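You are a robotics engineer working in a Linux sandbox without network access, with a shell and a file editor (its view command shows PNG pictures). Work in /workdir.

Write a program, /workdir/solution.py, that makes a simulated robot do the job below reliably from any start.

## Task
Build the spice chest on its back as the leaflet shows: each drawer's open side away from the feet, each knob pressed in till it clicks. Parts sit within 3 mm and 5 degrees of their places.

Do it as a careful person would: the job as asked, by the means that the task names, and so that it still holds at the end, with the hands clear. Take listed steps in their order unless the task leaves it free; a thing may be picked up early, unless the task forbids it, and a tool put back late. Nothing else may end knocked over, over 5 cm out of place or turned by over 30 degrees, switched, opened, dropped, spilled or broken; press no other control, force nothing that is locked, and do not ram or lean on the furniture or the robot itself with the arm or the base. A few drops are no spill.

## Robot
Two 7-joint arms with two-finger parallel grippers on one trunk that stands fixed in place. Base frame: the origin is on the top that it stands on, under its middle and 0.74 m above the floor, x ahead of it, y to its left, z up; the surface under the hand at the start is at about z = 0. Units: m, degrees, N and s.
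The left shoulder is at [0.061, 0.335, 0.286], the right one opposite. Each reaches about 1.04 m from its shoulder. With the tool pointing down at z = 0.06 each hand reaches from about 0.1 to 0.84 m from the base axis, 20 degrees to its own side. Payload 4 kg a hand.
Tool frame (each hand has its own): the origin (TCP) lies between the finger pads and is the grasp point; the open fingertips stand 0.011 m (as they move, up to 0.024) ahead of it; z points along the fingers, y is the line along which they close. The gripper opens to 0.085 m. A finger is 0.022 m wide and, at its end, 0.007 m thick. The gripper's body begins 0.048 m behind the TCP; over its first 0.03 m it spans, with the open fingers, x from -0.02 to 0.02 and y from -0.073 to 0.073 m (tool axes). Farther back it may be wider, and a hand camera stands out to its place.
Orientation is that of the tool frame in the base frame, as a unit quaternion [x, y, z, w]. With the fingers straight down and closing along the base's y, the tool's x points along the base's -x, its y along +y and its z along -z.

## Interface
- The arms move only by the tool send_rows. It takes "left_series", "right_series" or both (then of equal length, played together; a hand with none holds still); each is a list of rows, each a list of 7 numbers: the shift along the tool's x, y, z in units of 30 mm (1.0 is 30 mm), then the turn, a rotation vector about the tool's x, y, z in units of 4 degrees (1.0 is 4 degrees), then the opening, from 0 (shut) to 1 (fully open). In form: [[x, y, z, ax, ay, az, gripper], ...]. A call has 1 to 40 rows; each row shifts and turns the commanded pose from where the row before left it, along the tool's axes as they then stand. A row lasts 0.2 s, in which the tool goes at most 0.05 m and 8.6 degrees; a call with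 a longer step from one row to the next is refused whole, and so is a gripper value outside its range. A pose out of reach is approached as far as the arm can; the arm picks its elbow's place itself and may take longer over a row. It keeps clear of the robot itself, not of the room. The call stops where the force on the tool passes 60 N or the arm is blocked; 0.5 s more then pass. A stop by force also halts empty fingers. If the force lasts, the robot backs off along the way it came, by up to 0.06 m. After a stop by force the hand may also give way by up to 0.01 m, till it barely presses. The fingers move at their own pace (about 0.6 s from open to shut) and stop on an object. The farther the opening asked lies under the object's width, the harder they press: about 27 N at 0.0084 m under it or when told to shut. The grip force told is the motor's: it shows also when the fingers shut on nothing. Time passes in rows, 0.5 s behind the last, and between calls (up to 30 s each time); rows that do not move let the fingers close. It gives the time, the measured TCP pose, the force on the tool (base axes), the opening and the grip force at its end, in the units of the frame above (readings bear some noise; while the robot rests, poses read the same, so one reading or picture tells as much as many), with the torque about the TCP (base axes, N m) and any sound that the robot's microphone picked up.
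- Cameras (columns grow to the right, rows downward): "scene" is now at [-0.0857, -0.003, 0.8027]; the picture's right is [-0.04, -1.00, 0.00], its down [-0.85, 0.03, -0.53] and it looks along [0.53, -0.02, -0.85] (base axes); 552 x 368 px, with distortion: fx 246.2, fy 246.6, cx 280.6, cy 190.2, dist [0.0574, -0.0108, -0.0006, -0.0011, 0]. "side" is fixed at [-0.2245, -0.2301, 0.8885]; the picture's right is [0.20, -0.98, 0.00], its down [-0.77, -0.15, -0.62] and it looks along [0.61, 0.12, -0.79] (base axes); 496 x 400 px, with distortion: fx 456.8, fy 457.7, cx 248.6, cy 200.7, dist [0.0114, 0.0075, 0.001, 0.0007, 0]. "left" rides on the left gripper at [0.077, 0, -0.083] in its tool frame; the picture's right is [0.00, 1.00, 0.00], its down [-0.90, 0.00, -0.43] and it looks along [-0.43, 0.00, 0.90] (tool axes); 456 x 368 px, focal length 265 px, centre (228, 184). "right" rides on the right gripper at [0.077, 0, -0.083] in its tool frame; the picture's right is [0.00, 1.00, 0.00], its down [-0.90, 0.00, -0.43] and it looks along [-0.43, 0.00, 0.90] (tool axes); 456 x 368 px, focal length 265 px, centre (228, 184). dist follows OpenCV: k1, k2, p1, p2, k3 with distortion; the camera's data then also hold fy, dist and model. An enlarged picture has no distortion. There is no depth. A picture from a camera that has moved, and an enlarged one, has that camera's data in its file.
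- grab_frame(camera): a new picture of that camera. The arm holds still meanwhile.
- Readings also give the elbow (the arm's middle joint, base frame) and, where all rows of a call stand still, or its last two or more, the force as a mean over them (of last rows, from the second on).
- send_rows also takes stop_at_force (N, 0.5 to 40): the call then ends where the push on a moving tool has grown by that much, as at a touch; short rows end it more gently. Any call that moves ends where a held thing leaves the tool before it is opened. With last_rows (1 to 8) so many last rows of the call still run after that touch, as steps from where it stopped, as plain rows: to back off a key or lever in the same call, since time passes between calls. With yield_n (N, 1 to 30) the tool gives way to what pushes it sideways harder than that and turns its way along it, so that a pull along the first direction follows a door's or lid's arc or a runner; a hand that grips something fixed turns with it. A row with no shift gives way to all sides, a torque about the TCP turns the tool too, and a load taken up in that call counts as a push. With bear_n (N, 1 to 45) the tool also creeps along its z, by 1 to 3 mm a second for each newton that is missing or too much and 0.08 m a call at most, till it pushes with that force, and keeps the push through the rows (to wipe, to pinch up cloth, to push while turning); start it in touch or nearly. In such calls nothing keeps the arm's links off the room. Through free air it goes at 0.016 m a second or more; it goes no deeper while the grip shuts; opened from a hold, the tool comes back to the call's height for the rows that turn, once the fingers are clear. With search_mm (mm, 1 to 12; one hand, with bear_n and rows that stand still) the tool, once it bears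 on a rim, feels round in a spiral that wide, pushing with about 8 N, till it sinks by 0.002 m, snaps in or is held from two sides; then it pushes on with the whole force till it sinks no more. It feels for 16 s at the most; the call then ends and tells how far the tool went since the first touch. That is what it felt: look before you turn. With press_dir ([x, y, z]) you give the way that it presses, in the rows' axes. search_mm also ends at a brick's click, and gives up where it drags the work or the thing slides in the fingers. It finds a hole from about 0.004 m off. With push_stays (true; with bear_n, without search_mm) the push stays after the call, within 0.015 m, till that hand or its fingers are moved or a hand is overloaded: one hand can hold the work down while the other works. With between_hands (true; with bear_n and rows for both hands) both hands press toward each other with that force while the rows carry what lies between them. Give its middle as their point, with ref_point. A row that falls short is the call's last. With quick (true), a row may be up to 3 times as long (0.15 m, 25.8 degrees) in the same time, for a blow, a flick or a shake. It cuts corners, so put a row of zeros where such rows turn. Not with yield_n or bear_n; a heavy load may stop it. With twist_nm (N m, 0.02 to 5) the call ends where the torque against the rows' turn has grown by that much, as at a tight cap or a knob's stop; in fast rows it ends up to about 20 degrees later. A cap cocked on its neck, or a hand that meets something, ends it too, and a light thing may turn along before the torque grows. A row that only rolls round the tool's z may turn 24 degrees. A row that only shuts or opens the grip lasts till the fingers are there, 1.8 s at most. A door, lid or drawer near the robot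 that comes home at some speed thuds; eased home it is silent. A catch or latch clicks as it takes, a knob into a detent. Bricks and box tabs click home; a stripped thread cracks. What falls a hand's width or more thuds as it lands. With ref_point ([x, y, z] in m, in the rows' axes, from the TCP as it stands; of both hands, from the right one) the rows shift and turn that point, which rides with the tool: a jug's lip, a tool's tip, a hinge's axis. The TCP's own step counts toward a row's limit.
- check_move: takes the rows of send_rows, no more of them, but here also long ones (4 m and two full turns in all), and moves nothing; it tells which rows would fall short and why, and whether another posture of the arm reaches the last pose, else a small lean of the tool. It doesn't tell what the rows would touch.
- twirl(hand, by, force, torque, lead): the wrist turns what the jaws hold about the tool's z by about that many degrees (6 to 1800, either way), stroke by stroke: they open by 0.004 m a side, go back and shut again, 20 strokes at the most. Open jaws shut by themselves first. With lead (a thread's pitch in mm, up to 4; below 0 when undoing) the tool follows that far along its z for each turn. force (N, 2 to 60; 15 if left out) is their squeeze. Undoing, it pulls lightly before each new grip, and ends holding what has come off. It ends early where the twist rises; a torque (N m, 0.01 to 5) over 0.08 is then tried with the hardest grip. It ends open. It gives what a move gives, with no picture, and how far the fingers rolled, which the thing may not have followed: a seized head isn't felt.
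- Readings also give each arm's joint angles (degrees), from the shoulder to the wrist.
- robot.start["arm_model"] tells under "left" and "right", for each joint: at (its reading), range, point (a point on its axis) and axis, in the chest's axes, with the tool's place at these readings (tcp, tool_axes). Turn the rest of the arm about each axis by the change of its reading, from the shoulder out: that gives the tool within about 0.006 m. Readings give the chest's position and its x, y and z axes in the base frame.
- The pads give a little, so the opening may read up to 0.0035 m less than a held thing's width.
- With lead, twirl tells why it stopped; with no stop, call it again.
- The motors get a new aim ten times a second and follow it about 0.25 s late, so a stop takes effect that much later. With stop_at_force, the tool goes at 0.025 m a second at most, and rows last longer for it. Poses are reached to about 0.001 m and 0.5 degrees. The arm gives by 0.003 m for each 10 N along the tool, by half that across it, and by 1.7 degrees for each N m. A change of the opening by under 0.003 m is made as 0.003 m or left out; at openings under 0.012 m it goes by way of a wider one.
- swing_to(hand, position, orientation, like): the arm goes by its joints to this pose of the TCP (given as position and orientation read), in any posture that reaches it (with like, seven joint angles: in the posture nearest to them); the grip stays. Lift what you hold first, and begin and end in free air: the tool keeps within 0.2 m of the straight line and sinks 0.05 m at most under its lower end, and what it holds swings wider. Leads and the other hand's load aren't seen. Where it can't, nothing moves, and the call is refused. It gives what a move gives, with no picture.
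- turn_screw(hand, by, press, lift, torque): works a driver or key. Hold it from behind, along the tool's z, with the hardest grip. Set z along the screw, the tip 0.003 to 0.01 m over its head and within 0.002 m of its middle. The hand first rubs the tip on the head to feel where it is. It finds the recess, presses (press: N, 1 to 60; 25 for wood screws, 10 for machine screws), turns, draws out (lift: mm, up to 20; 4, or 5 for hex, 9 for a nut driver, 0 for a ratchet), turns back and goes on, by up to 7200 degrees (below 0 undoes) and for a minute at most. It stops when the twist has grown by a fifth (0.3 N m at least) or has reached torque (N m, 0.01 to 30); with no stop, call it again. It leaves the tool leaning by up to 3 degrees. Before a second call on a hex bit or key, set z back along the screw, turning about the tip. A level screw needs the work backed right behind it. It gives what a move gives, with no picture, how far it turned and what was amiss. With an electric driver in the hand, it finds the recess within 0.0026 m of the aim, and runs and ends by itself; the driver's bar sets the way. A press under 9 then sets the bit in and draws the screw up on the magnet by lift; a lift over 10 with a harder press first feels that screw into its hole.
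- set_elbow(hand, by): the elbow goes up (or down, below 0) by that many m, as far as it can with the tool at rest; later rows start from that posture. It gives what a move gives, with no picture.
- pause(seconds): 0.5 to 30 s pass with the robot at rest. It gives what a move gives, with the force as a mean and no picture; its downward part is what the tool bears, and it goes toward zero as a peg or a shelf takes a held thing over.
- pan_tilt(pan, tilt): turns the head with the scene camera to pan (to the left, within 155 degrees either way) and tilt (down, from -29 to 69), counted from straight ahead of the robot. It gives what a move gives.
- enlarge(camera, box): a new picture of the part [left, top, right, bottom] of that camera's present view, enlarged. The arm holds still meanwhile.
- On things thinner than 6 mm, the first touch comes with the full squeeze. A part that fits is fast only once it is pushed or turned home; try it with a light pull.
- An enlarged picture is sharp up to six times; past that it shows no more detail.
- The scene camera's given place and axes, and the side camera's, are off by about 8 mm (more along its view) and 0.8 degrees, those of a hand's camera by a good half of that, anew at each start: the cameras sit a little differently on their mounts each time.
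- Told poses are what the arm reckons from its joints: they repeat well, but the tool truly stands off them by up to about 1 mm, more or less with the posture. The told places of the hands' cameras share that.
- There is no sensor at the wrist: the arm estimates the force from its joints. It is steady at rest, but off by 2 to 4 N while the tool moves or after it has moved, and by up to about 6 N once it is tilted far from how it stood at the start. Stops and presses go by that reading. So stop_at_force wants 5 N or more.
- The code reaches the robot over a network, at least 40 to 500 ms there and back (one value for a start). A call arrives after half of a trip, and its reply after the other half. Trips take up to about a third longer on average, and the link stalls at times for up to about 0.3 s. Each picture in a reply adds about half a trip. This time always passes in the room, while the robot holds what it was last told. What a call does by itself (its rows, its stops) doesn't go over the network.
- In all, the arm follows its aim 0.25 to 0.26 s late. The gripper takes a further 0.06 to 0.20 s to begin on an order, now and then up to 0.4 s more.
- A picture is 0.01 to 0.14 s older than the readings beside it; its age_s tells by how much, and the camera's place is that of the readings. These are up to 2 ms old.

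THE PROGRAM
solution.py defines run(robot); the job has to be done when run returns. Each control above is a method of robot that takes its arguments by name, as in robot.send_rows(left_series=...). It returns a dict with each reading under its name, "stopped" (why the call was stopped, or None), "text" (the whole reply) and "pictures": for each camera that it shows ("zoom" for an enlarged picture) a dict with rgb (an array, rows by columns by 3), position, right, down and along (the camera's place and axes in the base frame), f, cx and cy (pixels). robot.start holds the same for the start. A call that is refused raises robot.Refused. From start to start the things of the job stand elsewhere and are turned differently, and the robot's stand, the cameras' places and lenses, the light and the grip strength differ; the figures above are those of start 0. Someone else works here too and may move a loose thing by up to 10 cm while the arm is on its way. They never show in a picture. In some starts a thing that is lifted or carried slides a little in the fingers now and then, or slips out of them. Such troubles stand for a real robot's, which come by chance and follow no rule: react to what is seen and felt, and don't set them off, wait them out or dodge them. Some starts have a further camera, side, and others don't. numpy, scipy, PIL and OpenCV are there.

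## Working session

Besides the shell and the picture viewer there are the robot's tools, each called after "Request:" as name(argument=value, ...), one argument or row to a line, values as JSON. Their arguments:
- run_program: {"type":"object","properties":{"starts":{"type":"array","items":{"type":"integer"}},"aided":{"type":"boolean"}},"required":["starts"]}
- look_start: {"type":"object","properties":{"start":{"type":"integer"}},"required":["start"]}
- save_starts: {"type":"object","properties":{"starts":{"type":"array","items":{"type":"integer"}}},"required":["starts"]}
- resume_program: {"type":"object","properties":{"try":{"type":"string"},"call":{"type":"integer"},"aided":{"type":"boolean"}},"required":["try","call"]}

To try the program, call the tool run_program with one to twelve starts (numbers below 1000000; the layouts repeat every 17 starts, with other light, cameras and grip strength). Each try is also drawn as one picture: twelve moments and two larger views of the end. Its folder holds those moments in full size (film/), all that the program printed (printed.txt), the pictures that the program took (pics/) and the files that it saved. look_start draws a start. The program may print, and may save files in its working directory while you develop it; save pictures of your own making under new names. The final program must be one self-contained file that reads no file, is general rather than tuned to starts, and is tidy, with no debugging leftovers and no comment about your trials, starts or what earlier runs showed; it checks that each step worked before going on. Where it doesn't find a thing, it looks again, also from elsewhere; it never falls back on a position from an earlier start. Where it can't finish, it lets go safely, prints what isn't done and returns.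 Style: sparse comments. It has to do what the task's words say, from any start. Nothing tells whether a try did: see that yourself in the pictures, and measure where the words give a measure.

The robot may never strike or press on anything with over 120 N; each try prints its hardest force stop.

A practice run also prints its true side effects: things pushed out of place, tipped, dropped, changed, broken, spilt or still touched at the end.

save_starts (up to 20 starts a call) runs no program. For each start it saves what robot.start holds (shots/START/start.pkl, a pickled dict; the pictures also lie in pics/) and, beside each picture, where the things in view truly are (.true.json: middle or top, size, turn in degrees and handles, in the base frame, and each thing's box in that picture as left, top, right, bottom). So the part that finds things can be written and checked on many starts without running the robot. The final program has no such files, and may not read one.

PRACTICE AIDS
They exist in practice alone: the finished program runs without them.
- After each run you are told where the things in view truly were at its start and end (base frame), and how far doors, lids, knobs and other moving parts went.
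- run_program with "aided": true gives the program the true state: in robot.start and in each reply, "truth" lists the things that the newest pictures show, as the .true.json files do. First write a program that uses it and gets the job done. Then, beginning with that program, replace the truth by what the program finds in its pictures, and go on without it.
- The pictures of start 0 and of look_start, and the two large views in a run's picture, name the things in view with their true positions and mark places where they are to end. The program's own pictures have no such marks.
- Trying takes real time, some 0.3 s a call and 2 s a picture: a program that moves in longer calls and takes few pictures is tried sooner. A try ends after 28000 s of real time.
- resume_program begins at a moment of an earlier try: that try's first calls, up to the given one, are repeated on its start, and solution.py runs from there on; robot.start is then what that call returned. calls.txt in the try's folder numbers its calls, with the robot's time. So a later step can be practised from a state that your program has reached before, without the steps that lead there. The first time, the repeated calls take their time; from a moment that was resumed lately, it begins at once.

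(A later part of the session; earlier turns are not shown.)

```bash
cd /workdir; ls; wc -l src/* src_018/*; cat build.sh; cat src/a_geom.py src/b_shapes.py
```

```text
build.sh
core.py
dev.py
dev_resume
dev_truth
ed.py
ef.py
hook_trials.py
kin.py
lg.sh
m2.py
m3.py
m4.py
m5.py
m6.py
m_carc.py
mock.py
mont.py
pics
probe_lib.py
rec.py
runs
shots
solution.py
src
src_018
start0
summ.py
t_a.py
t_cal.py
t_det.py
t_mock.py
t_plan.py
t_plan2.py
t_prep.py
t_route.py
t_scene.py
tail_collect.py
tail_dev.py
vv.py
   124 src/a_geom.py
   210 src/b_shapes.py
   152 src/c_arm.py
   262 src/d_vision.py
   247 src/e_rig.py
   158 src/f_find.py
   175 src/f_search.py
   264 src/g_survey.py
   149 src/h_grip.py
   274 src/i_build.py
   114 src_018/a_geom.py
   192 src_018/b_shapes.py
   152 src_018/c_arm.py
   259 src_018/d_vision.py
   217 src_018/e_rig.py
   163 src_018/f_find.py
   161 src_018/g_survey.py
   149 src_018/h_grip.py
   274 src_018/i_build.py
  3696 total
#!/bin/bash
cd /workdir; cat src/[a-i]_*.py > core.py; cat core.py "$@" > solution.py
"""Builds the spice chest: shelves, dividers, drawers and knobs, in the leaflet's order."""
import collections
import itertools

import cv2
import numpy as np
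from scipy.spatial.transform import Rotation

norm = np.linalg.norm


class Trouble(Exception):
    """A step did not work out."""


# ---------------------------------------------------------------- poses

def rigid(R=np.eye(3), t=(0, 0, 0)):
    T = np.eye(4)
    T[:3, :3], T[:3, 3] = R, t
    return T


def shift(x=0.0, y=0.0, z=0.0):
    return rigid(t=(x, y, z))


def twist(v):
    return rigid(cv2.Rodrigues(np.array(v[3:], float))[0], v[:3])


def rigids(rotations, places):
    T = np.tile(np.eye(4), (len(places), 1, 1))
    T[:, :3, :3], T[:, :3, 3] = rotations.as_matrix(), places
    return T


def untwist(T):
    return np.r_[T[:3, 3], Rotation.from_matrix(T[:3, :3]).as_rotvec()]


def spin(axis, degrees):
    return twist(np.eye(6)[3 + 'xyz'.index(axis)] * np.radians(degrees))


def flat(x, y, yaw=0.0, z=0.0):
    return shift(x, y, z) @ spin('z', yaw)


def inv(T):
    return rigid(T[:3, :3].T, -T[:3, :3].T @ T[:3, 3])


def apply(T, X):
    return np.asarray(X, float) @ T[:3, :3].T + T[:3, 3]


def apply_each(poses, X):
    return X @ poses[:, :3, :3].swapaxes(1, 2) + poses[:, None, :3, 3]


def unit(v):
    return v / np.maximum(norm(v, axis=-1, keepdims=True), 1e-12)


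def heading(v):
    return float(np.degrees(np.arctan2(v[1], v[0])))


def gap(A, B):
    v = untwist(inv(A) @ B)
    return norm(v[:3]), np.degrees(norm(v[3:]))


def blend(A, B, share):
    return A @ twist(untwist(inv(A) @ B) * share)


def line(A, B, step=0.015, turn=5.0):
    distance, angle = gap(A, B)
    n = int(np.ceil(max(distance / step, angle / turn, 1)))
    return [blend(A, B, (i + 1) / n) for i in range(n)]


def raised(T, height):
    return shift(z=height) @ T


def facing(yaw, pitch=0.0, roll=0.0):
    """Fingers down; a positive pitch swings them forward and the hand camera low."""
    return spin('z', yaw) @ spin('x', roll) @ spin('y', 180 - pitch)


class Box:
    def __init__(self, T, half):
        self.T, self.half = T, np.array(half, float)

    @staticmethod
    def between(low, high):
        low, high = np.array(low, float), np.array(high, float)
        return Box(shift(*(low + high) / 2), abs(high - low) / 2)

    def moved(self, T):
        return Box(T @ self.T, self.half)

    def corners(self, grow=0.0):
        return apply(self.T, np.array(list(itertools.product((-1, 1), repeat=3))) * (self.half + grow))

    def distance(self, X):
        d = abs(apply(inv(self.T), X)) - self.half
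        return norm(np.maximum(d, 0), axis=-1) + np.minimum(d.max(-1), 0)

    def cross(self, eye, X, grow=0.0):
        """The share of the way from the eye to each point at which it enters the box, and through which face."""
        eye = apply(inv(self.T), eye)
        d = apply(inv(self.T), X) - eye
        d[abs(d) < 1e-9] = 1e-9
        a, b = (-self.half - grow - eye) / d, (self.half + grow - eye) / d
        enter, leave = np.minimum(a, b), np.maximum(a, b).min(-1)
        return np.where((enter.max(-1) < leave) & (leave > 0), enter.max(-1), np.inf), enter.argmax(-1)

    def hides(self, eye, X, grow=-0.0003):
        return self.cross(eye, X, grow)[0] < 1


# ---------------------------------------------------------------- the kit
# A part's frame: origin under its middle, x along it, y toward its open or grooved side.

DEPTH = 0.080
FLOOR = 0.006
RIM = FLOOR + DEPTH
HOLE_RADIUS = 0.0041
LEAN = spin('y', -60)


def chain(*points):
    return list(zip(points[:-1], points[1:]))


def mirrored(segments):
    return segments + [tuple((-x, y, z) for x, y, z in ends) for ends in segments]


def rectangle(a, b, z):
    return chain((-a, -b, z), (a, -b, z), (a, b, z), (-a, b, z), (-a, -b, z))


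def posts(a, b, low, high):
    return [((x, y, low), (x, y, high)) for x in (-a, a) for y in (-b, b)]


class Shape:
    """Solid boxes for collisions and sight lines, and sampled edges for fitting to pictures."""

    def __init__(self, name, colour, boxes, segments, step=0.003, holes=()):
        self.name, self.colour, self.boxes, self.holes = name, colour, boxes, holes
        corners = np.concatenate([box.corners() for box in boxes])
        self.bounds = Box.between(corners.min(0), corners.max(0))
        self.half = self.bounds.half
        points, tangents = [], []
        for a, b in np.array(segments, float):
            n = max(4, int(norm(b - a) / step))
            points.append(a + np.linspace(0.1, 0.9, n)[:, None] * (b - a))
            tangents.append(np.tile(unit(b - a), (n, 1)))
        angle = np.linspace(0, 2 * np.pi, 20 if segments else 60, endpoint=False)
        ring = np.stack([np.cos(angle), np.sin(angle), 0 * angle], 1)
        for x in holes:
            points.append(ring * HOLE_RADIUS + (x, 0, DEPTH))
            tangents.append(np.cross((0, 0, 1), ring))
        self.points, self.tangents = np.concatenate(points), np.concatenate(tangents)

    def edges(self, eye):
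        seen = ~np.any([box.hides(eye, self.points, -0.0012) for box in self.boxes], axis=0)
        return self.points[seen], self.tangents[seen]

    def skin(self, step=0.025):
        axes = [np.linspace(-h, h, int(2 * h / step) + 2) for h in self.half]
        grid = np.array(list(itertools.product(*axes)))
        return apply(self.bounds.T, grid[(abs(grid) > self.half - 1e-9).any(1)])


class Turned(Shape):
    """The knob: origin in the middle of the head, z from the peg to the head."""
    PROFILE = np.array([(-25, 0), (-25, 2.7), (-23.45, 3.9), (-16, 3.9), (-16, 6.95), (-14.5, 6.95), (-12, 4.95),
                        (-8, 4.95), (-5, 9.4), (-3, 9.95), (3, 9.95), (5.5, 8.45), (7, 3.85), (7, 0)]) / 1000

    def __init__(self, widest=0.01):
        self.name, self.colour, self.holes, self.widest = 'knob', 'brown', (), widest
        self.boxes = [Box.between((-0.009, -0.009, -0.006), (0.009, 0.009, 0.007)),
                      Box.between((-0.005, -0.005, -0.025), (0.005, 0.005, -0.006))]
        self.bounds = Box.between((-0.01, -0.01, -0.025), (0.01, 0.01, 0.007))
        self.half = self.bounds.half

    def inside(self, X):
        height, radius = self.PROFILE.T
        return np.hypot(X[..., 0], X[..., 1]) < np.interp(X[..., 2], height + 1e-7 * np.arange(len(height)), radius)

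    def edges(self, eye):
        points, tangents = [], []
        for (z0, r0), (z1, r1) in chain(*self.PROFILE):
            if r1 > 0:
                angle = np.linspace(0, 2 * np.pi, int(r1 * 9000), endpoint=False)
                ring = np.stack([np.cos(angle), np.sin(angle), 0 * angle], 1)
                points.append(ring * r1 + (0, 0, z1))
                tangents.append(np.cross((0, 0, 1), ring))
            cosine = (r0 + (r0 - r1) / max(z1 - z0, 1e-9) * (z0 - eye[2])) / max(np.hypot(*eye[:2]), 1e-6)
            if z1 > z0 and abs(cosine) < 1:
                for angle in np.arctan2(eye[1], eye[0]) + np.arccos(cosine) * np.array([-1, 1]):
                    a, b = (np.array([r * np.cos(angle), r * np.sin(angle), z]) for z, r in ((z0, r0), (z1, r1)))
                    n = max(2, int(norm(b - a) / 0.0007))
                    points.append(a + np.linspace(0.2, 0.8, n)[:, None] * (b - a))
                    tangents.append(np.tile(unit(b - a), (n, 1)))
        points, tangents = np.concatenate(points), np.concatenate(tangents)
        rays = unit(points - eye)
        across = unit(np.cross(rays, tangents))
        along = rays[:, None] * np.linspace(-0.025, 0.025, 81)[:, None]
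        free = [~self.inside((points + side * 0.0001 * across)[:, None] + along).any(1) for side in (-1, 1)]
        outline = (free[0] != free[1]) & (abs(points[:, 1]) < self.widest)
        return points[outline], tangents[outline]


class Board(Shape):
    """A board's rim is bevelled, so the line that shows depends on where it is seen from."""
    BEVEL = (0.001, 0.0023)

    def __init__(self, name, length, grooves=0):
        a, b = length / 2, 0.004
        super().__init__(name, 'red', [Box.between((-a, -b, 0), (a, b, DEPTH))], posts(a, b, 0.002, DEPTH - 0.002))
        self.grooves = grooves

    def edges(self, eye):
        points, tangents = ([each] for each in super().edges(eye))
        inset, drop = self.BEVEL
        for out, along in ((0, 1), (1, 0)):
            places = np.linspace(-1, 1, 60 if self.grooves and out else 12) * (self.half[along] - 0.002)
            places = places[abs(places) > 0.006 * bool(self.grooves and out)]
            for side, end in itertools.product((-1, 1), repeat=2):
                beside, beyond = side * eye[out] - self.half[out], end * (eye[2] - DEPTH / 2) - DEPTH / 2
                if beyond > 0 or beside > -0.05 * beyond:
                    outer = (beside < 0) == (beside * drop + beyond * inset > 0)
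                    X = np.full((len(places), 3), DEPTH / 2 + end * (DEPTH / 2 - drop * outer))
                    X[:, out], X[:, along] = side * (self.half[out] - inset * (not outer)), places
                    points.append(X)
                    tangents.append(np.tile(np.eye(3)[along], (len(X), 1)))
        return np.concatenate(points), np.concatenate(tangents)


def drawer(name, length, height, holes):
    a, b, top = length / 2, height / 2, DEPTH - 0.001
    return Shape(name, 'pale', [Box.between((-a, -b, 0), (a, b, DEPTH))],
                 rectangle(a, b, top) + rectangle(a, b, DEPTH - 0.012) + posts(a, b, 0.008, top), holes=holes)


def slab(name, a, b, height):
    return Shape(name, 'green', [Box.between((-a, -b, 0), (a, b, height))], rectangle(a, b, height - 0.0005))


def carcass():
    a, outer, low, high, crown, plinth = 0.0828, 0.0949, -0.0693, 0.0784, 0.094, 0.0895
    walls = [((a, -0.0814, 0), (outer, 0.09, RIM)), ((-outer, -0.0814, 0), (-a, 0.09, RIM)),
             ((-outer, -0.0814, 0), (outer, low, RIM)), ((-outer, high, 0), (outer, 0.09, RIM)),
             ((-outer, -0.0814, 0), (outer, 0.09, FLOOR)), ((-0.102, 0.092, 0), (0.102, 0.1014, crown)),
             ((-0.099, -0.0894, 0), (0.099, -0.0814, plinth)), ((0.063, -0.1014, 0), (0.097, -0.0894, plinth)),
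             ((-0.097, -0.1014, 0), (-0.063, -0.0894, plinth))]
    segments = chain((0, low, RIM), (a, low, RIM), (a, -0.019, RIM))
    segments += chain((a, 0.044, RIM), (a, high, RIM), (0.005, high, RIM))
    segments += chain((0, -0.0894, plinth), (0.058, -0.0894, plinth), (0.065, -0.1014, plinth),
                      (0.096, -0.1014, plinth), (0.0991, -0.0894, plinth))
    segments += [((a, -0.008, RIM), (a, 0.033, RIM)), ((0, -0.0894, 0), (0.058, -0.0894, 0))]
    segments += [((outer, -0.08, z), (outer, 0.088, z)) for z in (0, RIM)]
    segments += [((0, 0.1014, z), (0.104, 0.1014, z)) for z in (0, crown)]
    return Shape('carcass', 'red', [Box.between(*wall) for wall in walls], mirrored(segments), step=0.004)


def easel():
    """The leaflet on its stand: origin in the middle of its lower edge, leaning back toward +x."""
    length, a = 0.302, 0.212
    sheet = Box.between((0, -a, -0.004), (length, a, 0)).moved(LEAN)
    outline = chain(*apply(LEAN, [(0, -a, 0), (0, a, 0), (length, a, 0), (length, -a, 0), (0, -a, 0)]))
    return Shape('leaflet', None, [sheet, Box.between((0, -a, 0), (0.16, a, 0.004))], outline, step=0.012)


CARCASS, EASEL, KNOB, PINCHED_KNOB = carcass(), easel(), Turned(), Turned(widest=0.009)
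EASEL_BERTH = Box.between((0.1, -0.232, -0.03), (0.322, 0.232, 0.014)).moved(LEAN)
HOLE = Shape('hole', None, [Box.between((-0.006, -0.006, DEPTH - 0.004), (0.006, 0.006, DEPTH))], [], holes=(0,))
RACK, BLOCK = slab('rack', 0.0915, 0.057, 0.02), slab('knob block', 0.07, 0.033, 0.02)
SINGLE_SHELF, DOUBLE_SHELF = Board('single groove shelf', 0.173, 1), Board('double groove shelf', 0.173, 2)
WIDE_DIVIDER, NARROW_DIVIDER = Board('wide divider', 0.048), Board('narrow divider', 0.040)
LONG_DRAWER = drawer('long drawer', 0.1646, 0.051, (-0.0433, 0.0433))
DEEP_DRAWER = drawer('deep drawer', 0.078, 0.043, (0,))
SHALLOW_DRAWER = drawer('shallow drawer', 0.078, 0.035, (0,))
BOARDS = (SINGLE_SHELF, DOUBLE_SHELF, WIDE_DIVIDER, NARROW_DIVIDER)
DRAWERS = (LONG_DRAWER, DEEP_DRAWER, SHALLOW_DRAWER)

# The leaflet's steps: each part and its place in the carcass, whose feet lie toward -y.
STEPS = [(SINGLE_SHELF, flat(0, -0.0134, 0, FLOOR)), (DOUBLE_SHELF, flat(0, 0.0385, 0, FLOOR)),
         (WIDE_DIVIDER, flat(0, 0.0126, 90, FLOOR)), (NARROW_DIVIDER, flat(0, 0.0607, 90, FLOOR)),
         (LONG_DRAWER, flat(0, -0.0434, 0, FLOOR)),
         (DEEP_DRAWER, flat(-0.0434, 0.0126, 0, FLOOR)), (DEEP_DRAWER, flat(0.0434, 0.0126, 0, FLOOR)),
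         (SHALLOW_DRAWER, flat(-0.0434, 0.0605, 0, FLOOR)), (SHALLOW_DRAWER, flat(0.0434, 0.0605, 0, FLOOR))]


KIT = collections.Counter([shape for shape, _ in STEPS] + [KNOB] * 6)


def lying(x, y, yaw, level=0.0):
    """A knob on its side, its peg pointing along yaw."""
    return flat(x, y, yaw, level + 0.0104) @ spin('y', -78)


def about_middle(T):
    return shift(z=DEPTH / 2) @ T @ shift(z=-DEPTH / 2)


class Thing:
    def __init__(self, shape, T):
        self.shape, self.T = shape, T
        self.seat = None
        self.known = self.relaid = False
        self.failures = []

    @property
    def middle(self):
        return (self.T @ self.shape.bounds.T)[:3, 3]

    @property
    def fallen(self):
        """Whether it is otherwise than upright or, for a knob, on its side on the top."""
        if self.shape is KNOB:
            return abs(self.T[2, 3] - 0.0104) > 0.002 or abs(self.T[2, 2] - 0.21) > 0.15
        return self.T[2, 2] < 0.998 or self.T[2, 3] > 0.01

    def boxes(self):
        return [box.moved(self.T) for box in self.shape.boxes]
```

```bash
cd /workdir; cat src/c_*.py src/d_*.py
```

```text
# ---------------------------------------------------------------- the arms

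FULL_OPENING = 0.085
CAMERA = rigid(np.array([[0, 1, 0], [-0.9018, 0, -0.4322], [-0.4322, 0, 0.9018]]).T, (0.077, 0, -0.083))
MAST = np.array([(-0.012 - 0.09 * z, 0, z, 0.057) for z in np.arange(0.03, 0.9, 0.05)])
BODY_SPHERES = [(0, -0.015, -0.07, 0.024), (0, 0.015, -0.07, 0.024), (0, 0, -0.115, 0.043), (0, 0, -0.16, 0.042),
                (0, 0, -0.2, 0.042), (0, 0, -0.25, 0.046), (0, 0, -0.305, 0.052), (-0.042, 0, -0.1, 0.024),
                (0.082, 0, -0.098, 0.022), (0.055, 0, -0.112, 0.012), (0.06, -0.028, -0.152, 0.026),
                (0.06, 0.028, -0.152, 0.026)]


def fingertip(opening):
    """How far the fingertips stand ahead of the TCP."""
    return np.sqrt(0.0571 ** 2 - (opening / 2 - 0.0055) ** 2) - 0.0328


def hand_spheres(opening):
    """Rows of x, y, z, radius and the wanted room, in the tool frame."""
    tip, y = fingertip(opening), opening / 2
    finger = [(x, y + 0.0035, tip - back, 0.0035, 0.002) for x in (-0.008, 0.008) for back in (0.003, 0.013, 0.025)]
    finger += [(0, y + 0.0035, tip - 0.003, 0.0035, 0.002), (0, y + 0.0065, tip - 0.014, 0.007, 0.002),
               (0, y + 0.0065, tip - 0.028, 0.008, 0.002), (0, y + 0.008, tip - 0.049, 0.016, 0.003),
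               (0, y + 0.02, tip - 0.057, 0.014, 0.003), (0, y / 2 + 0.036, -0.056, 0.016, 0.004),
               (0, 0.056, -0.076, 0.017, 0.004)]
    finger = np.array(finger)
    return np.vstack([finger, finger * (1, -1, 1, 1, 1), np.c_[BODY_SPHERES, np.full(len(BODY_SPHERES), 0.008)]])


def finger_boxes(opening):
    tip, y = fingertip(opening), opening / 2
    parts = [((-0.0115, y, tip - 0.038), (0.0115, y + 0.014, tip + 0.001)),
             ((-0.02, y - 0.002, -0.055), (0.02, y + 0.032, tip - 0.037)),
             ((-0.02, min(y, 0.02), -0.062), (0.02, 0.075, tip - 0.055)), ((-0.02, 0, -0.08), (0.022, 0.04, -0.046))]
    return [Box.between(np.multiply(a, (1, s, 1)), np.multiply(b, (1, s, 1))) for a, b in parts for s in (-1, 1)]


class Arm:
    """One arm's kinematics, for many postures at a time, and its present state."""

    def __init__(self, name, start):
        self.name, self.side = name, 1 if name == 'left' else -1
        model = start['arm_model'][name]
        chest = rigid(np.array(start['chest axes']).T, start['chest position'])
        self.zero = np.radians(model['at'])
        self.limits = np.radians(np.array(model['range']) + (6, -6))
        self.limits[3], self.limits[6] = np.radians((14, 142)), np.radians((-163, 163))
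        self.pivots = apply(chest, model['point'])
        self.axes = unit(np.array(model['axis']) @ chest[:3, :3].T)
        self.rest = chest @ rigid(Rotation.from_matrix(np.array(model['tool_axes']).T).as_matrix(), model['tcp'])
        self.twists = np.zeros((7, 4, 4))
        for X, axis, pivot in zip(self.twists, self.axes, self.pivots):
            X[:3, :3], X[:3, 3] = np.cross(np.eye(3), axis), np.cross(pivot, axis)
        self.base = self.pivots[0] * (1, 1, 0)
        self.column = np.array([(*self.base[:2], z, 0.051) for z in np.arange(0.02, 0.33, 0.03)])
        self.read(start)
        self.aim, self.grip = self.T, FULL_OPENING
        self.held, self.hold = None, None
        self.caution = 1.0
        self.parking = self.solve([shift(0.12, 0.67 * self.side, 0.37) @ facing(-100 * self.side)])[0][0]

    def read(self, reply):
        self.T = rigid(Rotation.from_quat(reply[self.name + '_orientation']).as_matrix(), reply[self.name + '_position'])
        self.q = np.radians(reply[self.name + '_joint angles'])
        self.opening = reply[self.name + '_opening']
        self.force = np.array(reply[self.name + '_force'])

    def forward(self, Q):
        G = np.tile(np.eye(4), (len(Q), 1, 1))
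        pivots, axes = [], []
        for X, axis, pivot, angle in zip(self.twists, self.axes, self.pivots, (Q - self.zero).T[:, :, None, None]):
            pivots.append(G[:, :3, :3] @ pivot + G[:, :3, 3])
            axes.append(G[:, :3, :3] @ axis)
            G = G @ (np.eye(4) + np.sin(angle) * X + (1 - np.cos(angle)) * (X @ X))
        return G @ self.rest, np.stack(pivots, 1), np.stack(axes, 1)

    def solve(self, targets, swivel=0.0, seed=None):
        """Elbow-up postures for the targets with joint 3 at swivel (or near seed), and which are usable."""
        targets = np.array(targets)
        wrist = targets[:, :3, 3] - 0.31 * targets[:, :3, 2] - self.base
        Q = np.tile([0, 0.4, 0, 1.6, 0, 1.2, 0] if seed is None else seed, (len(targets), 1))
        if seed is None:
            Q[:, 2] = swivel
            Q[:, 0] = np.arctan2(wrist[:, 1], wrist[:, 0]) * self.axes[0, 2] + 0.6 * Q[:, 2]
            T, _, axes = self.forward(Q)
            x, want = T[:, :3, 0], targets[:, :3, 0]
            Q[:, 6] = np.arctan2((np.cross(x, want) * axes[:, 6]).sum(1), (x * want).sum(1))
        for _ in range(22):
            T, pivots, axes = self.forward(Q)
            turn = Rotation.from_matrix(targets[:, :3, :3] @ T[:, :3, :3].transpose(0, 2, 1)).as_rotvec()
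            error = np.c_[targets[:, :3, 3] - T[:, :3, 3], 0.3 * turn]
            if abs(error).max() < 1e-4:
                break
            J = np.concatenate([np.cross(axes, T[:, None, :3, 3] - pivots), 0.3 * axes], 2)
            J[:, 2] *= seed is not None
            step = (J @ np.linalg.solve(J.transpose(0, 2, 1) @ J + 1e-4 * np.eye(6), error[..., None]))[..., 0]
            Q += step / np.maximum(abs(step).max(1, keepdims=True) / 0.4, 1)
        reached = abs(error).max(1) < 5e-4
        if seed is not None:
            return Q, reached
        Q = (Q + np.pi) % (2 * np.pi) - np.pi
        return Q, reached & ((Q > self.limits[:, 0]) & (Q < self.limits[:, 1])).all(1) & (Q[:, 5] > np.radians(14))

    def links(self, pivots):
        """Spheres along the upper arm and the forearm."""
        share = np.linspace(0.15, 1, 7)[:, None]
        spans = [pivots[:, a, None] * (1 - share) + pivots[:, b, None] * share for a, b in ((1, 3), (3, 5))]
        return np.concatenate(spans, 1), np.r_[np.full(7, 0.058), np.linspace(0.052, 0.044, 7)]

    def spheres(self, q, with_hand=True):
        T, pivots, _ = self.forward(q[None])
        centres, radii = self.links(pivots)
        parts = [self.column, np.c_[centres[0], radii + 0.008]]
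        if with_hand:
            hand = hand_spheres(self.opening)
            parts.append(np.c_[apply(T[0], hand[:, :3]), hand[:, 3] + 0.008])
        return np.vstack(parts)

    def load(self):
        """Points on what the hand holds, in the tool frame."""
        return np.zeros((0, 3)) if self.held is None else apply(self.hold, self.held.shape.skin())

    def lowest(self, Q):
        """How low the hand and its load get in these postures."""
        spheres = np.vstack([hand_spheres(self.opening)[:, :4], np.pad(self.load(), ((0, 0), (0, 1)))])
        rows = self.forward(Q)[0][:, 2]
        return (rows[:, :3] @ spheres[:, :3].T + rows[:, 3:] - spheres[:, 3]).min()

    def room(self, Q, opening, boxes, others, load=None, margin=0.0):
        """For each posture, the least distance to anything beyond the room wanted; below 0 is too close."""
        T, pivots, _ = self.forward(Q)
        hand = hand_spheres(opening)
        fingers = len(hand) - len(BODY_SPHERES)
        if load is not None:
            hand = np.vstack([hand, np.c_[load, np.tile((0, 0.012), (len(load), 1))]])
        links, radii = self.links(pivots)
        on_hand = np.einsum('nij,mj->nmi', T[:, :3, :3], hand[:, :3]) + T[:, None, :3, 3]
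        X = np.concatenate([on_hand, links], 1)
        size = np.r_[hand[:, 3] + hand[:, 4] * self.caution, radii + 0.02]
        least = (X[..., 2] - size)[:, fingers:].min(1)
        low, high = X.min((0, 1)) - 0.12, X.max((0, 1)) + 0.12
        for box in boxes:
            corners = box.corners()
            if (corners.min(0) < high).all() and (corners.max(0) > low).all():
                least = np.minimum(least, (box.distance(X) - size - margin * (np.arange(len(size)) < len(hand))).min(1))
        for spheres, count in ((np.vstack([others, MAST]), len(size)), (self.column, len(hand))):
            squares = (X[:, :count] ** 2).sum(2)[..., None] + (spheres[:, :3] ** 2).sum(1)
            d = np.sqrt(np.maximum(squares - 2 * X[:, :count] @ spheres[:, :3].T, 0))
            least = np.minimum(least, (d - spheres[:, 3] - size[:count, None]).min((1, 2)))
        d = norm(on_hand[:, :, None] - links[:, None, :5], axis=3) - radii[:5] - size[:len(hand), None]
        return np.minimum(least, d.min((1, 2)))


# ---------------------------------------------------------------- pictures

ON_TABLE = (0.01, 0.01, 0.0002, 0.001, 0.001, 0.2)
UNCALIBRATED = (0.01, 0.01, 0.008, 0.015, 0.015, 0.1)
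LYING = (0.0003, 0.01, 0.01, 0.3, 0.06, 0.001)
FIXED = (1e-6,) * 6
AREA = (-0.2, -0.62, 1.02, 0.78)


class Camera:
    def __init__(self, name, picture):
        self.name, self.f = name, picture['f']
        self.centre, self.size = np.array([picture['cx'], picture['cy']]), np.array(picture['rgb'].shape[1::-1])
        self.told, self.mount = None, np.eye(4)
        self.doubt = np.repeat((0.008, 0.014) if name == 'scene' else (0.005, 0.008), 3)
        self.tint = np.zeros(2)

    def learn_tint(self, views, boxes=()):
        """The bare top's colour, as the commonest pale tint in front of the robot."""
        grid = np.stack(np.meshgrid(np.arange(0.05, 0.48, 0.006), np.arange(-0.3, 0.4, 0.006), 0), -1).reshape(-1, 3)
        tints = np.vstack([view.sample(np.dstack(view.chroma()[:2]), view.project(grid)[None])[0][view.sees(grid, boxes)]
                           for view in views])
        self.tint = np.zeros(2)
        for radius in (0.3, 0.1, 0.06, 0.04, 0.04):
            self.tint = np.median(tints[norm(tints - self.tint, axis=1) < radius], axis=0)

    def frame(self, points, zoom):
        """The part of the picture to enlarge so as to show the points."""
        if points is None:
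            return [0, 0, *self.size.tolist()]
        X = apply(inv(self.told @ self.mount), points)
        pixels = np.clip(X[:, :2] / np.maximum(X[:, 2:], 0.01) * self.f + self.centre, 0, self.size)
        size = self.size * np.clip(((np.ptp(pixels, axis=0) + 12) / self.size).max(), 1 / zoom, 1)
        corner = np.clip((pixels.min(0) + pixels.max(0) - size) / 2, 0, self.size - size)
        return np.r_[corner, corner + size].round().astype(int).tolist()


class View:
    """A picture with its camera's pose, and for each pixel the depth at which the robot stands in the way."""

    def __init__(self, picture, camera, spheres, opening=None):
        self.camera, self.rgb = camera, picture['rgb']
        axes = np.array([picture['right'], picture['down'], picture['along']], float).T
        self.told = rigid(Rotation.from_matrix(axes).as_matrix(), picture['position'])
        camera.told = self.told
        self.f, self.centre = picture['f'], np.array([picture['cx'], picture['cy']]) - 0.5
        self.size = np.array(self.rgb.shape[1::-1])
        self.image = cv2.GaussianBlur(self.rgb.astype(np.float32), (0, 0), 0.7)
        self.tool = self.told @ inv(CAMERA)
        self.fingers = [] if opening is None else [box.moved(self.tool) for box in finger_boxes(opening)]
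        self.clear = np.full(self.rgb.shape[:2], 9, np.float32)
        for x, y, z, radius in sorted(np.c_[apply(inv(self.T), spheres[:, :3]), spheres[:, 3]], key=lambda s: -s[2]):
            if z > radius + 0.01 and np.hypot(x, y) < 3 * z:
                u, v = np.array([x, y]) / z * self.f + self.centre
                cv2.circle(self.clear, (int(u), int(v)), int(self.f * radius * 1.15 * norm((x, y, z)) / z ** 2), z, -1)

    @property
    def T(self):
        return self.told @ self.camera.mount

    def project(self, X):
        X = apply(inv(self.T), X)
        return X[..., :2] / np.maximum(X[..., 2:], 0.005) * self.f + self.centre

    def onto(self, pixels, z):
        """Where the pixels' rays meet the level z."""
        rays = np.c_[(np.array(pixels, float) - self.centre) / self.f, np.ones(len(pixels))] @ self.T[:3, :3].T
        return self.T[:3, 3] + rays * ((z - self.T[2, 3]) / np.minimum(rays[:, 2:], -0.02))

    def sample(self, image, pixels, outside=0.0):
        pixels = np.clip(pixels, -9, 9999).astype(np.float32)
        return cv2.remap(image, pixels[..., 0], pixels[..., 1], cv2.INTER_LINEAR, borderValue=outside)

    def sees(self, X, boxes=()):
        pixels = self.project(X)
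        seen = ((pixels > 3) & (pixels < self.size - 4)).all(1)
        seen &= self.sample(self.clear, pixels[None])[0] > apply(inv(self.T), X)[:, 2]
        for box in list(boxes) + self.fingers:
            seen &= ~box.hides(self.T[:3, 3], X)
        return seen

    def mask(self, boxes=(), grow=0.003):
        mask = (self.clear > 8).astype(np.uint8)
        for box in list(boxes) + self.fingers:
            corners = box.corners(grow)
            if apply(inv(self.T), corners)[:, 2].min() > 0.01:
                cv2.fillConvexPoly(mask, cv2.convexHull(self.project(corners).round().astype(np.int32)), 0)
        return mask

    def chroma(self):
        light = np.log(self.image + 4)
        return light[..., 0] - light[..., 1], light[..., 1] - light[..., 2], light[..., 1]

    def colour(self, name):
        red, yellow, light = self.chroma()
        red, yellow = red - self.camera.tint[0], yellow - self.camera.tint[1]
        grey = (abs(red) < 0.09) & (abs(yellow) < 0.08)
        if name == 'bare':
            return grey
        if name == 'brown':
            return (red > 0.17) & (red + yellow > 0.3) & (red > 0.75 * yellow)
        if name == 'cream':
            return ((red + yellow > 0.08) & (red > -0.04) & (red < 0.26) & (yellow < 0.36)) | (self.image[..., 1] > 235)
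        return ((red < -0.12) & ('green' in name)) | ((red > 0.38) & (red > 0.8 * yellow) & ('red' in name))

    def empty(self):
        """Where the picture shows no wood."""
        return (self.colour('bare') | self.colour('green')) & (self.image[..., 1] < 235)

    def find_edges(self, pixels, normals, reach):
        """Offsets along the normals to the best edge within reach, and that edge's contrast."""
        steps = np.arange(-reach - 1, reach + 1.01, 0.5)
        along = normals[:, ::-1] * (-1, 1)
        probes = pixels[:, None] + steps[:, None] * normals[:, None]
        profile = sum(self.sample(self.image, np.clip(probes + side * along[:, None], 0, self.size - 1))
                      for side in (-1.5, 0, 1.5)) / 3
        slope = norm(profile[:, 2:] - profile[:, :-2], axis=2)
        peak = (slope[:, 1:-1] >= slope[:, 2:]) & (slope[:, 1:-1] >= slope[:, :-2])
        merit = peak * np.sqrt(slope[:, 1:-1]) * np.exp(-0.8 * (steps[2:-2] / reach) ** 2)
        best, rows = merit.argmax(1), np.arange(len(slope))
        a, b, c = (slope[rows, best + k] for k in range(3))
        return steps[best + 2] + 0.25 * (a - c) / np.minimum(a - 2 * b + c, -1e-6), b * (merit.max(1) > 0)


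def outline(shape, T, view, boxes):
    """The shape's visible edge points, their pixels, the edges' normals there, and pixels per metre."""
    points, tangents = shape.edges(apply(inv(T), view.T[:3, 3]))
    pixels = view.project(apply(T, points))
    along = view.project(apply(T, points + 1e-4 * tangents)) - pixels
    scale = view.f / norm(view.T[:3, 3] - apply(T, shape.bounds.T[:3, 3]))
    if len(points):
        usable = view.sees(apply(T, points), boxes) & (norm(along, axis=1) > 0.25e-4 * scale)
        if usable.sum() > 4:
            return points[usable], pixels[usable], unit(along[usable])[:, ::-1] * (-1, 1), scale


def observe(shape, T, view, boxes, reach):
    """Pairs the shape's visible edge points with edges in the picture."""
    seen = outline(shape, T, view, boxes)
    if seen:
        points, pixels, normals, scale = seen
        offset, contrast = view.find_edges(pixels, normals, np.clip(np.ceil(reach * scale), 2, 40))
        return points, pixels + offset[:, None] * normals, normals, contrast > 3.5


def sharpest(shape, poses, views, boxes, blur, above=-1.0):
    """The pose with most contrast across the shape's edges; the middle one of the poses tells which edges show."""
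    T = poses[len(poses) // 2]
    score = -1e-4 * norm(poses[:, :3, 3] - T[:3, 3], axis=1)
    for view in views:
        points, tangents = shape.edges(apply(inv(T), view.T[:3, 3]))
        usable = view.sees(apply(T, points), boxes) & (points[:, 2] > above)
        if usable.sum() > 4:
            pixels, ahead = (view.project(apply_each(poses, X[usable])) for X in (points, points + 1e-4 * tangents))
            across = unit(ahead - pixels)[..., ::-1] * (-1, 1) * max(1.2, blur * view.f / norm(view.T[:3, 3] - T[:3, 3]))
            left, right = (view.sample(view.image, np.clip(pixels + side, 0, view.size - 1)) for side in (across, -across))
            score = score + np.sqrt(np.minimum(norm(left - right, axis=2), 50)).sum(1)
    return poses[score.argmax()]


def slide(shape, T, views, boxes=(), span=0.012, turn=4.0):
    steps = np.linspace(-1, 1, 2 * int(np.clip(span / 0.0015, 4, 8)) + 1)
    shifts = np.array([shift(x, y) for x in steps * span for y in steps * span])
    turns = np.array([spin('z', yaw) for yaw in np.linspace(-turn, turn, 5)])
    return sharpest(shape, T @ (shifts[:, None] @ turns).reshape(-1, 4, 4), views, boxes, 0.8 * span * (steps[1] - steps[0]))


def adjust(T, prior, pairs, doubt, cameras=(), rounds=3):
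    """Robust least squares on paired edges, for the pose and for the mounts of the given cameras."""
    weights = 1 / np.concatenate([doubt] + [camera.doubt for camera in cameras]) ** 2
    for _ in range(rounds):
        errors, rows = [], []
        for view, (points, targets, normals, found) in pairs:
            points, targets, normals = points[found], targets[found], normals[found]
            relative = inv(view.T) @ T
            X = apply(relative, points)
            errors.append(((X[:, :2] / X[:, 2:] * view.f + view.centre - targets) * normals).sum(1))
            g = view.f / X[:, 2:] * np.c_[normals, -(normals * X[:, :2]).sum(1) / X[:, 2]]
            local = g @ relative[:3, :3]
            rows.append(np.hstack([local, np.cross(points, local)] + [
                np.c_[g, np.cross(X, g)] * -float(camera is view.camera) for camera in cameras]))
        spread = np.concatenate([np.full(len(e), max(0.4, 2 * np.median(abs(e)))) for e in errors])
        error, J = np.concatenate(errors), np.vstack(rows)
        weight = 1 / (1 + (error / spread) ** 2) ** 2 / (2 * spread) ** 2
        offset = np.concatenate([untwist(inv(prior) @ T)] + [untwist(camera.mount) for camera in cameras])
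        step = -np.linalg.solve(J.T @ (J * weight[:, None]) + np.diag(weights),
                                J.T @ (weight * error) + weights * offset).reshape(-1, 6)
        T = T @ twist(step[0])
        for camera, change in zip(cameras, step[1:]):
            camera.mount = camera.mount @ twist(change)
    return T, errors


def fit(shape, T, views, boxes=(), reach=0.004, doubt=ON_TABLE, cameras=(), slack=0.0005):
    """Moves the shape till its edges lie on the pictures'; returns the pose and the share of edge that does."""
    prior = T
    for factor in (1, 1, 0.7, 0.45, 0.3, 0.2, 0.1):
        seen = [(view, observe(shape, T, view, boxes, max(reach * factor, 1.5 * slack))) for view in views]
        seen = [(view, found) for view, found in seen if found]
        pairs = [(view, found) for view, found in seen if found[3].sum() > 3]
        if not pairs:
            return T, 0.0
        T, errors = adjust(T, prior, pairs, doubt, cameras)
    near = [abs(e) < max(0.8, slack * view.f / norm(view.T[:3, 3] - T[:3, 3])) for e, (view, _) in zip(errors, pairs)]
    return T, np.concatenate(near).sum() / max(sum(len(found[0]) for _, found in seen), 25)


def levelled(T, z=0.0):
    return flat(*T[:2, 3], heading(T[:3, 0]), z)


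class Plan:
    """A grid over the top on which the views vote for what stands where."""

    def __init__(self, area=AREA, cell=0.003):
        self.cell, self.corner = cell, np.array(area[:2])
        self.xy = np.stack(np.meshgrid(np.arange(area[0], area[2], cell), np.arange(area[1], area[3], cell)), -1)

    @staticmethod
    def around(T, radius, cell):
        return Plan(np.r_[T[:2, 3] - radius, T[:2, 3] + radius], cell)

    def votes(self, views, colour, heights, boxes=(), grow=0.003):
        """1 where all views show the colour at all the heights, down to -1; 0 where nothing is seen."""
        yes, seen = 0, 0
        for view in views:
            mask = view.mask(boxes, grow)
            signs = (np.where(view.colour(colour), 1, -1) * mask.astype(int)).astype(np.float32)
            layers = np.array([view.sample(signs, view.project(np.dstack([self.xy, np.full(self.xy.shape[:2], z)])))
                               for z in heights])
            against, weight = (layers < -0.5).any(0), (abs(layers) > 0.5).mean(0)
            seen = seen + np.where(against, 1, weight)
            yes = yes + weight * ~against
        agreed = np.clip((yes / np.maximum(seen, 1e-6) - 0.6) / 0.3, -1, 1)
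        return (agreed * np.minimum(seen, 1)).astype(np.float32)

    def matches(self, votes, a, b, least, ring=0.009, turn=3.0):
        """Rectangles of half sizes a and b that are filled and stand free: (score, pose), best first."""
        n = int(np.hypot(a + ring, b + ring) / self.cell) + 1
        rows, columns = np.nonzero(votes > 0.3)
        if not len(rows):
            return []
        window = np.s_[max(rows.min() - n, 0):rows.max() + n, max(columns.min() - n, 0):columns.max() + n]
        votes, xy = votes[window], self.xy[window]
        u, v = np.meshgrid(*[np.arange(-n, n + 1) * self.cell] * 2)
        best, yaws = np.full(votes.shape, -9.0), np.zeros(votes.shape)
        for yaw in np.arange(0, 180, turn):
            c, s = np.cos(np.radians(yaw)), np.sin(np.radians(yaw))
            out = np.maximum(abs(c * u + s * v) - a, abs(c * v - s * u) - b)
            inner = np.clip(0.5 - out / self.cell, 0, 1)
            outer = np.clip(0.5 - (out - ring) / self.cell, 0, 1) - inner
            kernel = (inner / inner.sum() - outer / outer.sum()) / 2
            score = cv2.filter2D(votes, -1, kernel.astype(np.float32), borderType=cv2.BORDER_CONSTANT)
            yaws[score > best] = yaw
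            best = np.maximum(best, score)
        found = []
        while best.max() > least and len(found) < 12:
            peak = np.unravel_index(best.argmax(), best.shape)
            found.append((float(best[peak]), flat(*xy[peak], yaws[peak])))
            best[Box(found[-1][1], (a, b, 1)).distance(np.dstack([xy, 0 * best])) < 0.01] = -9
        return found
```

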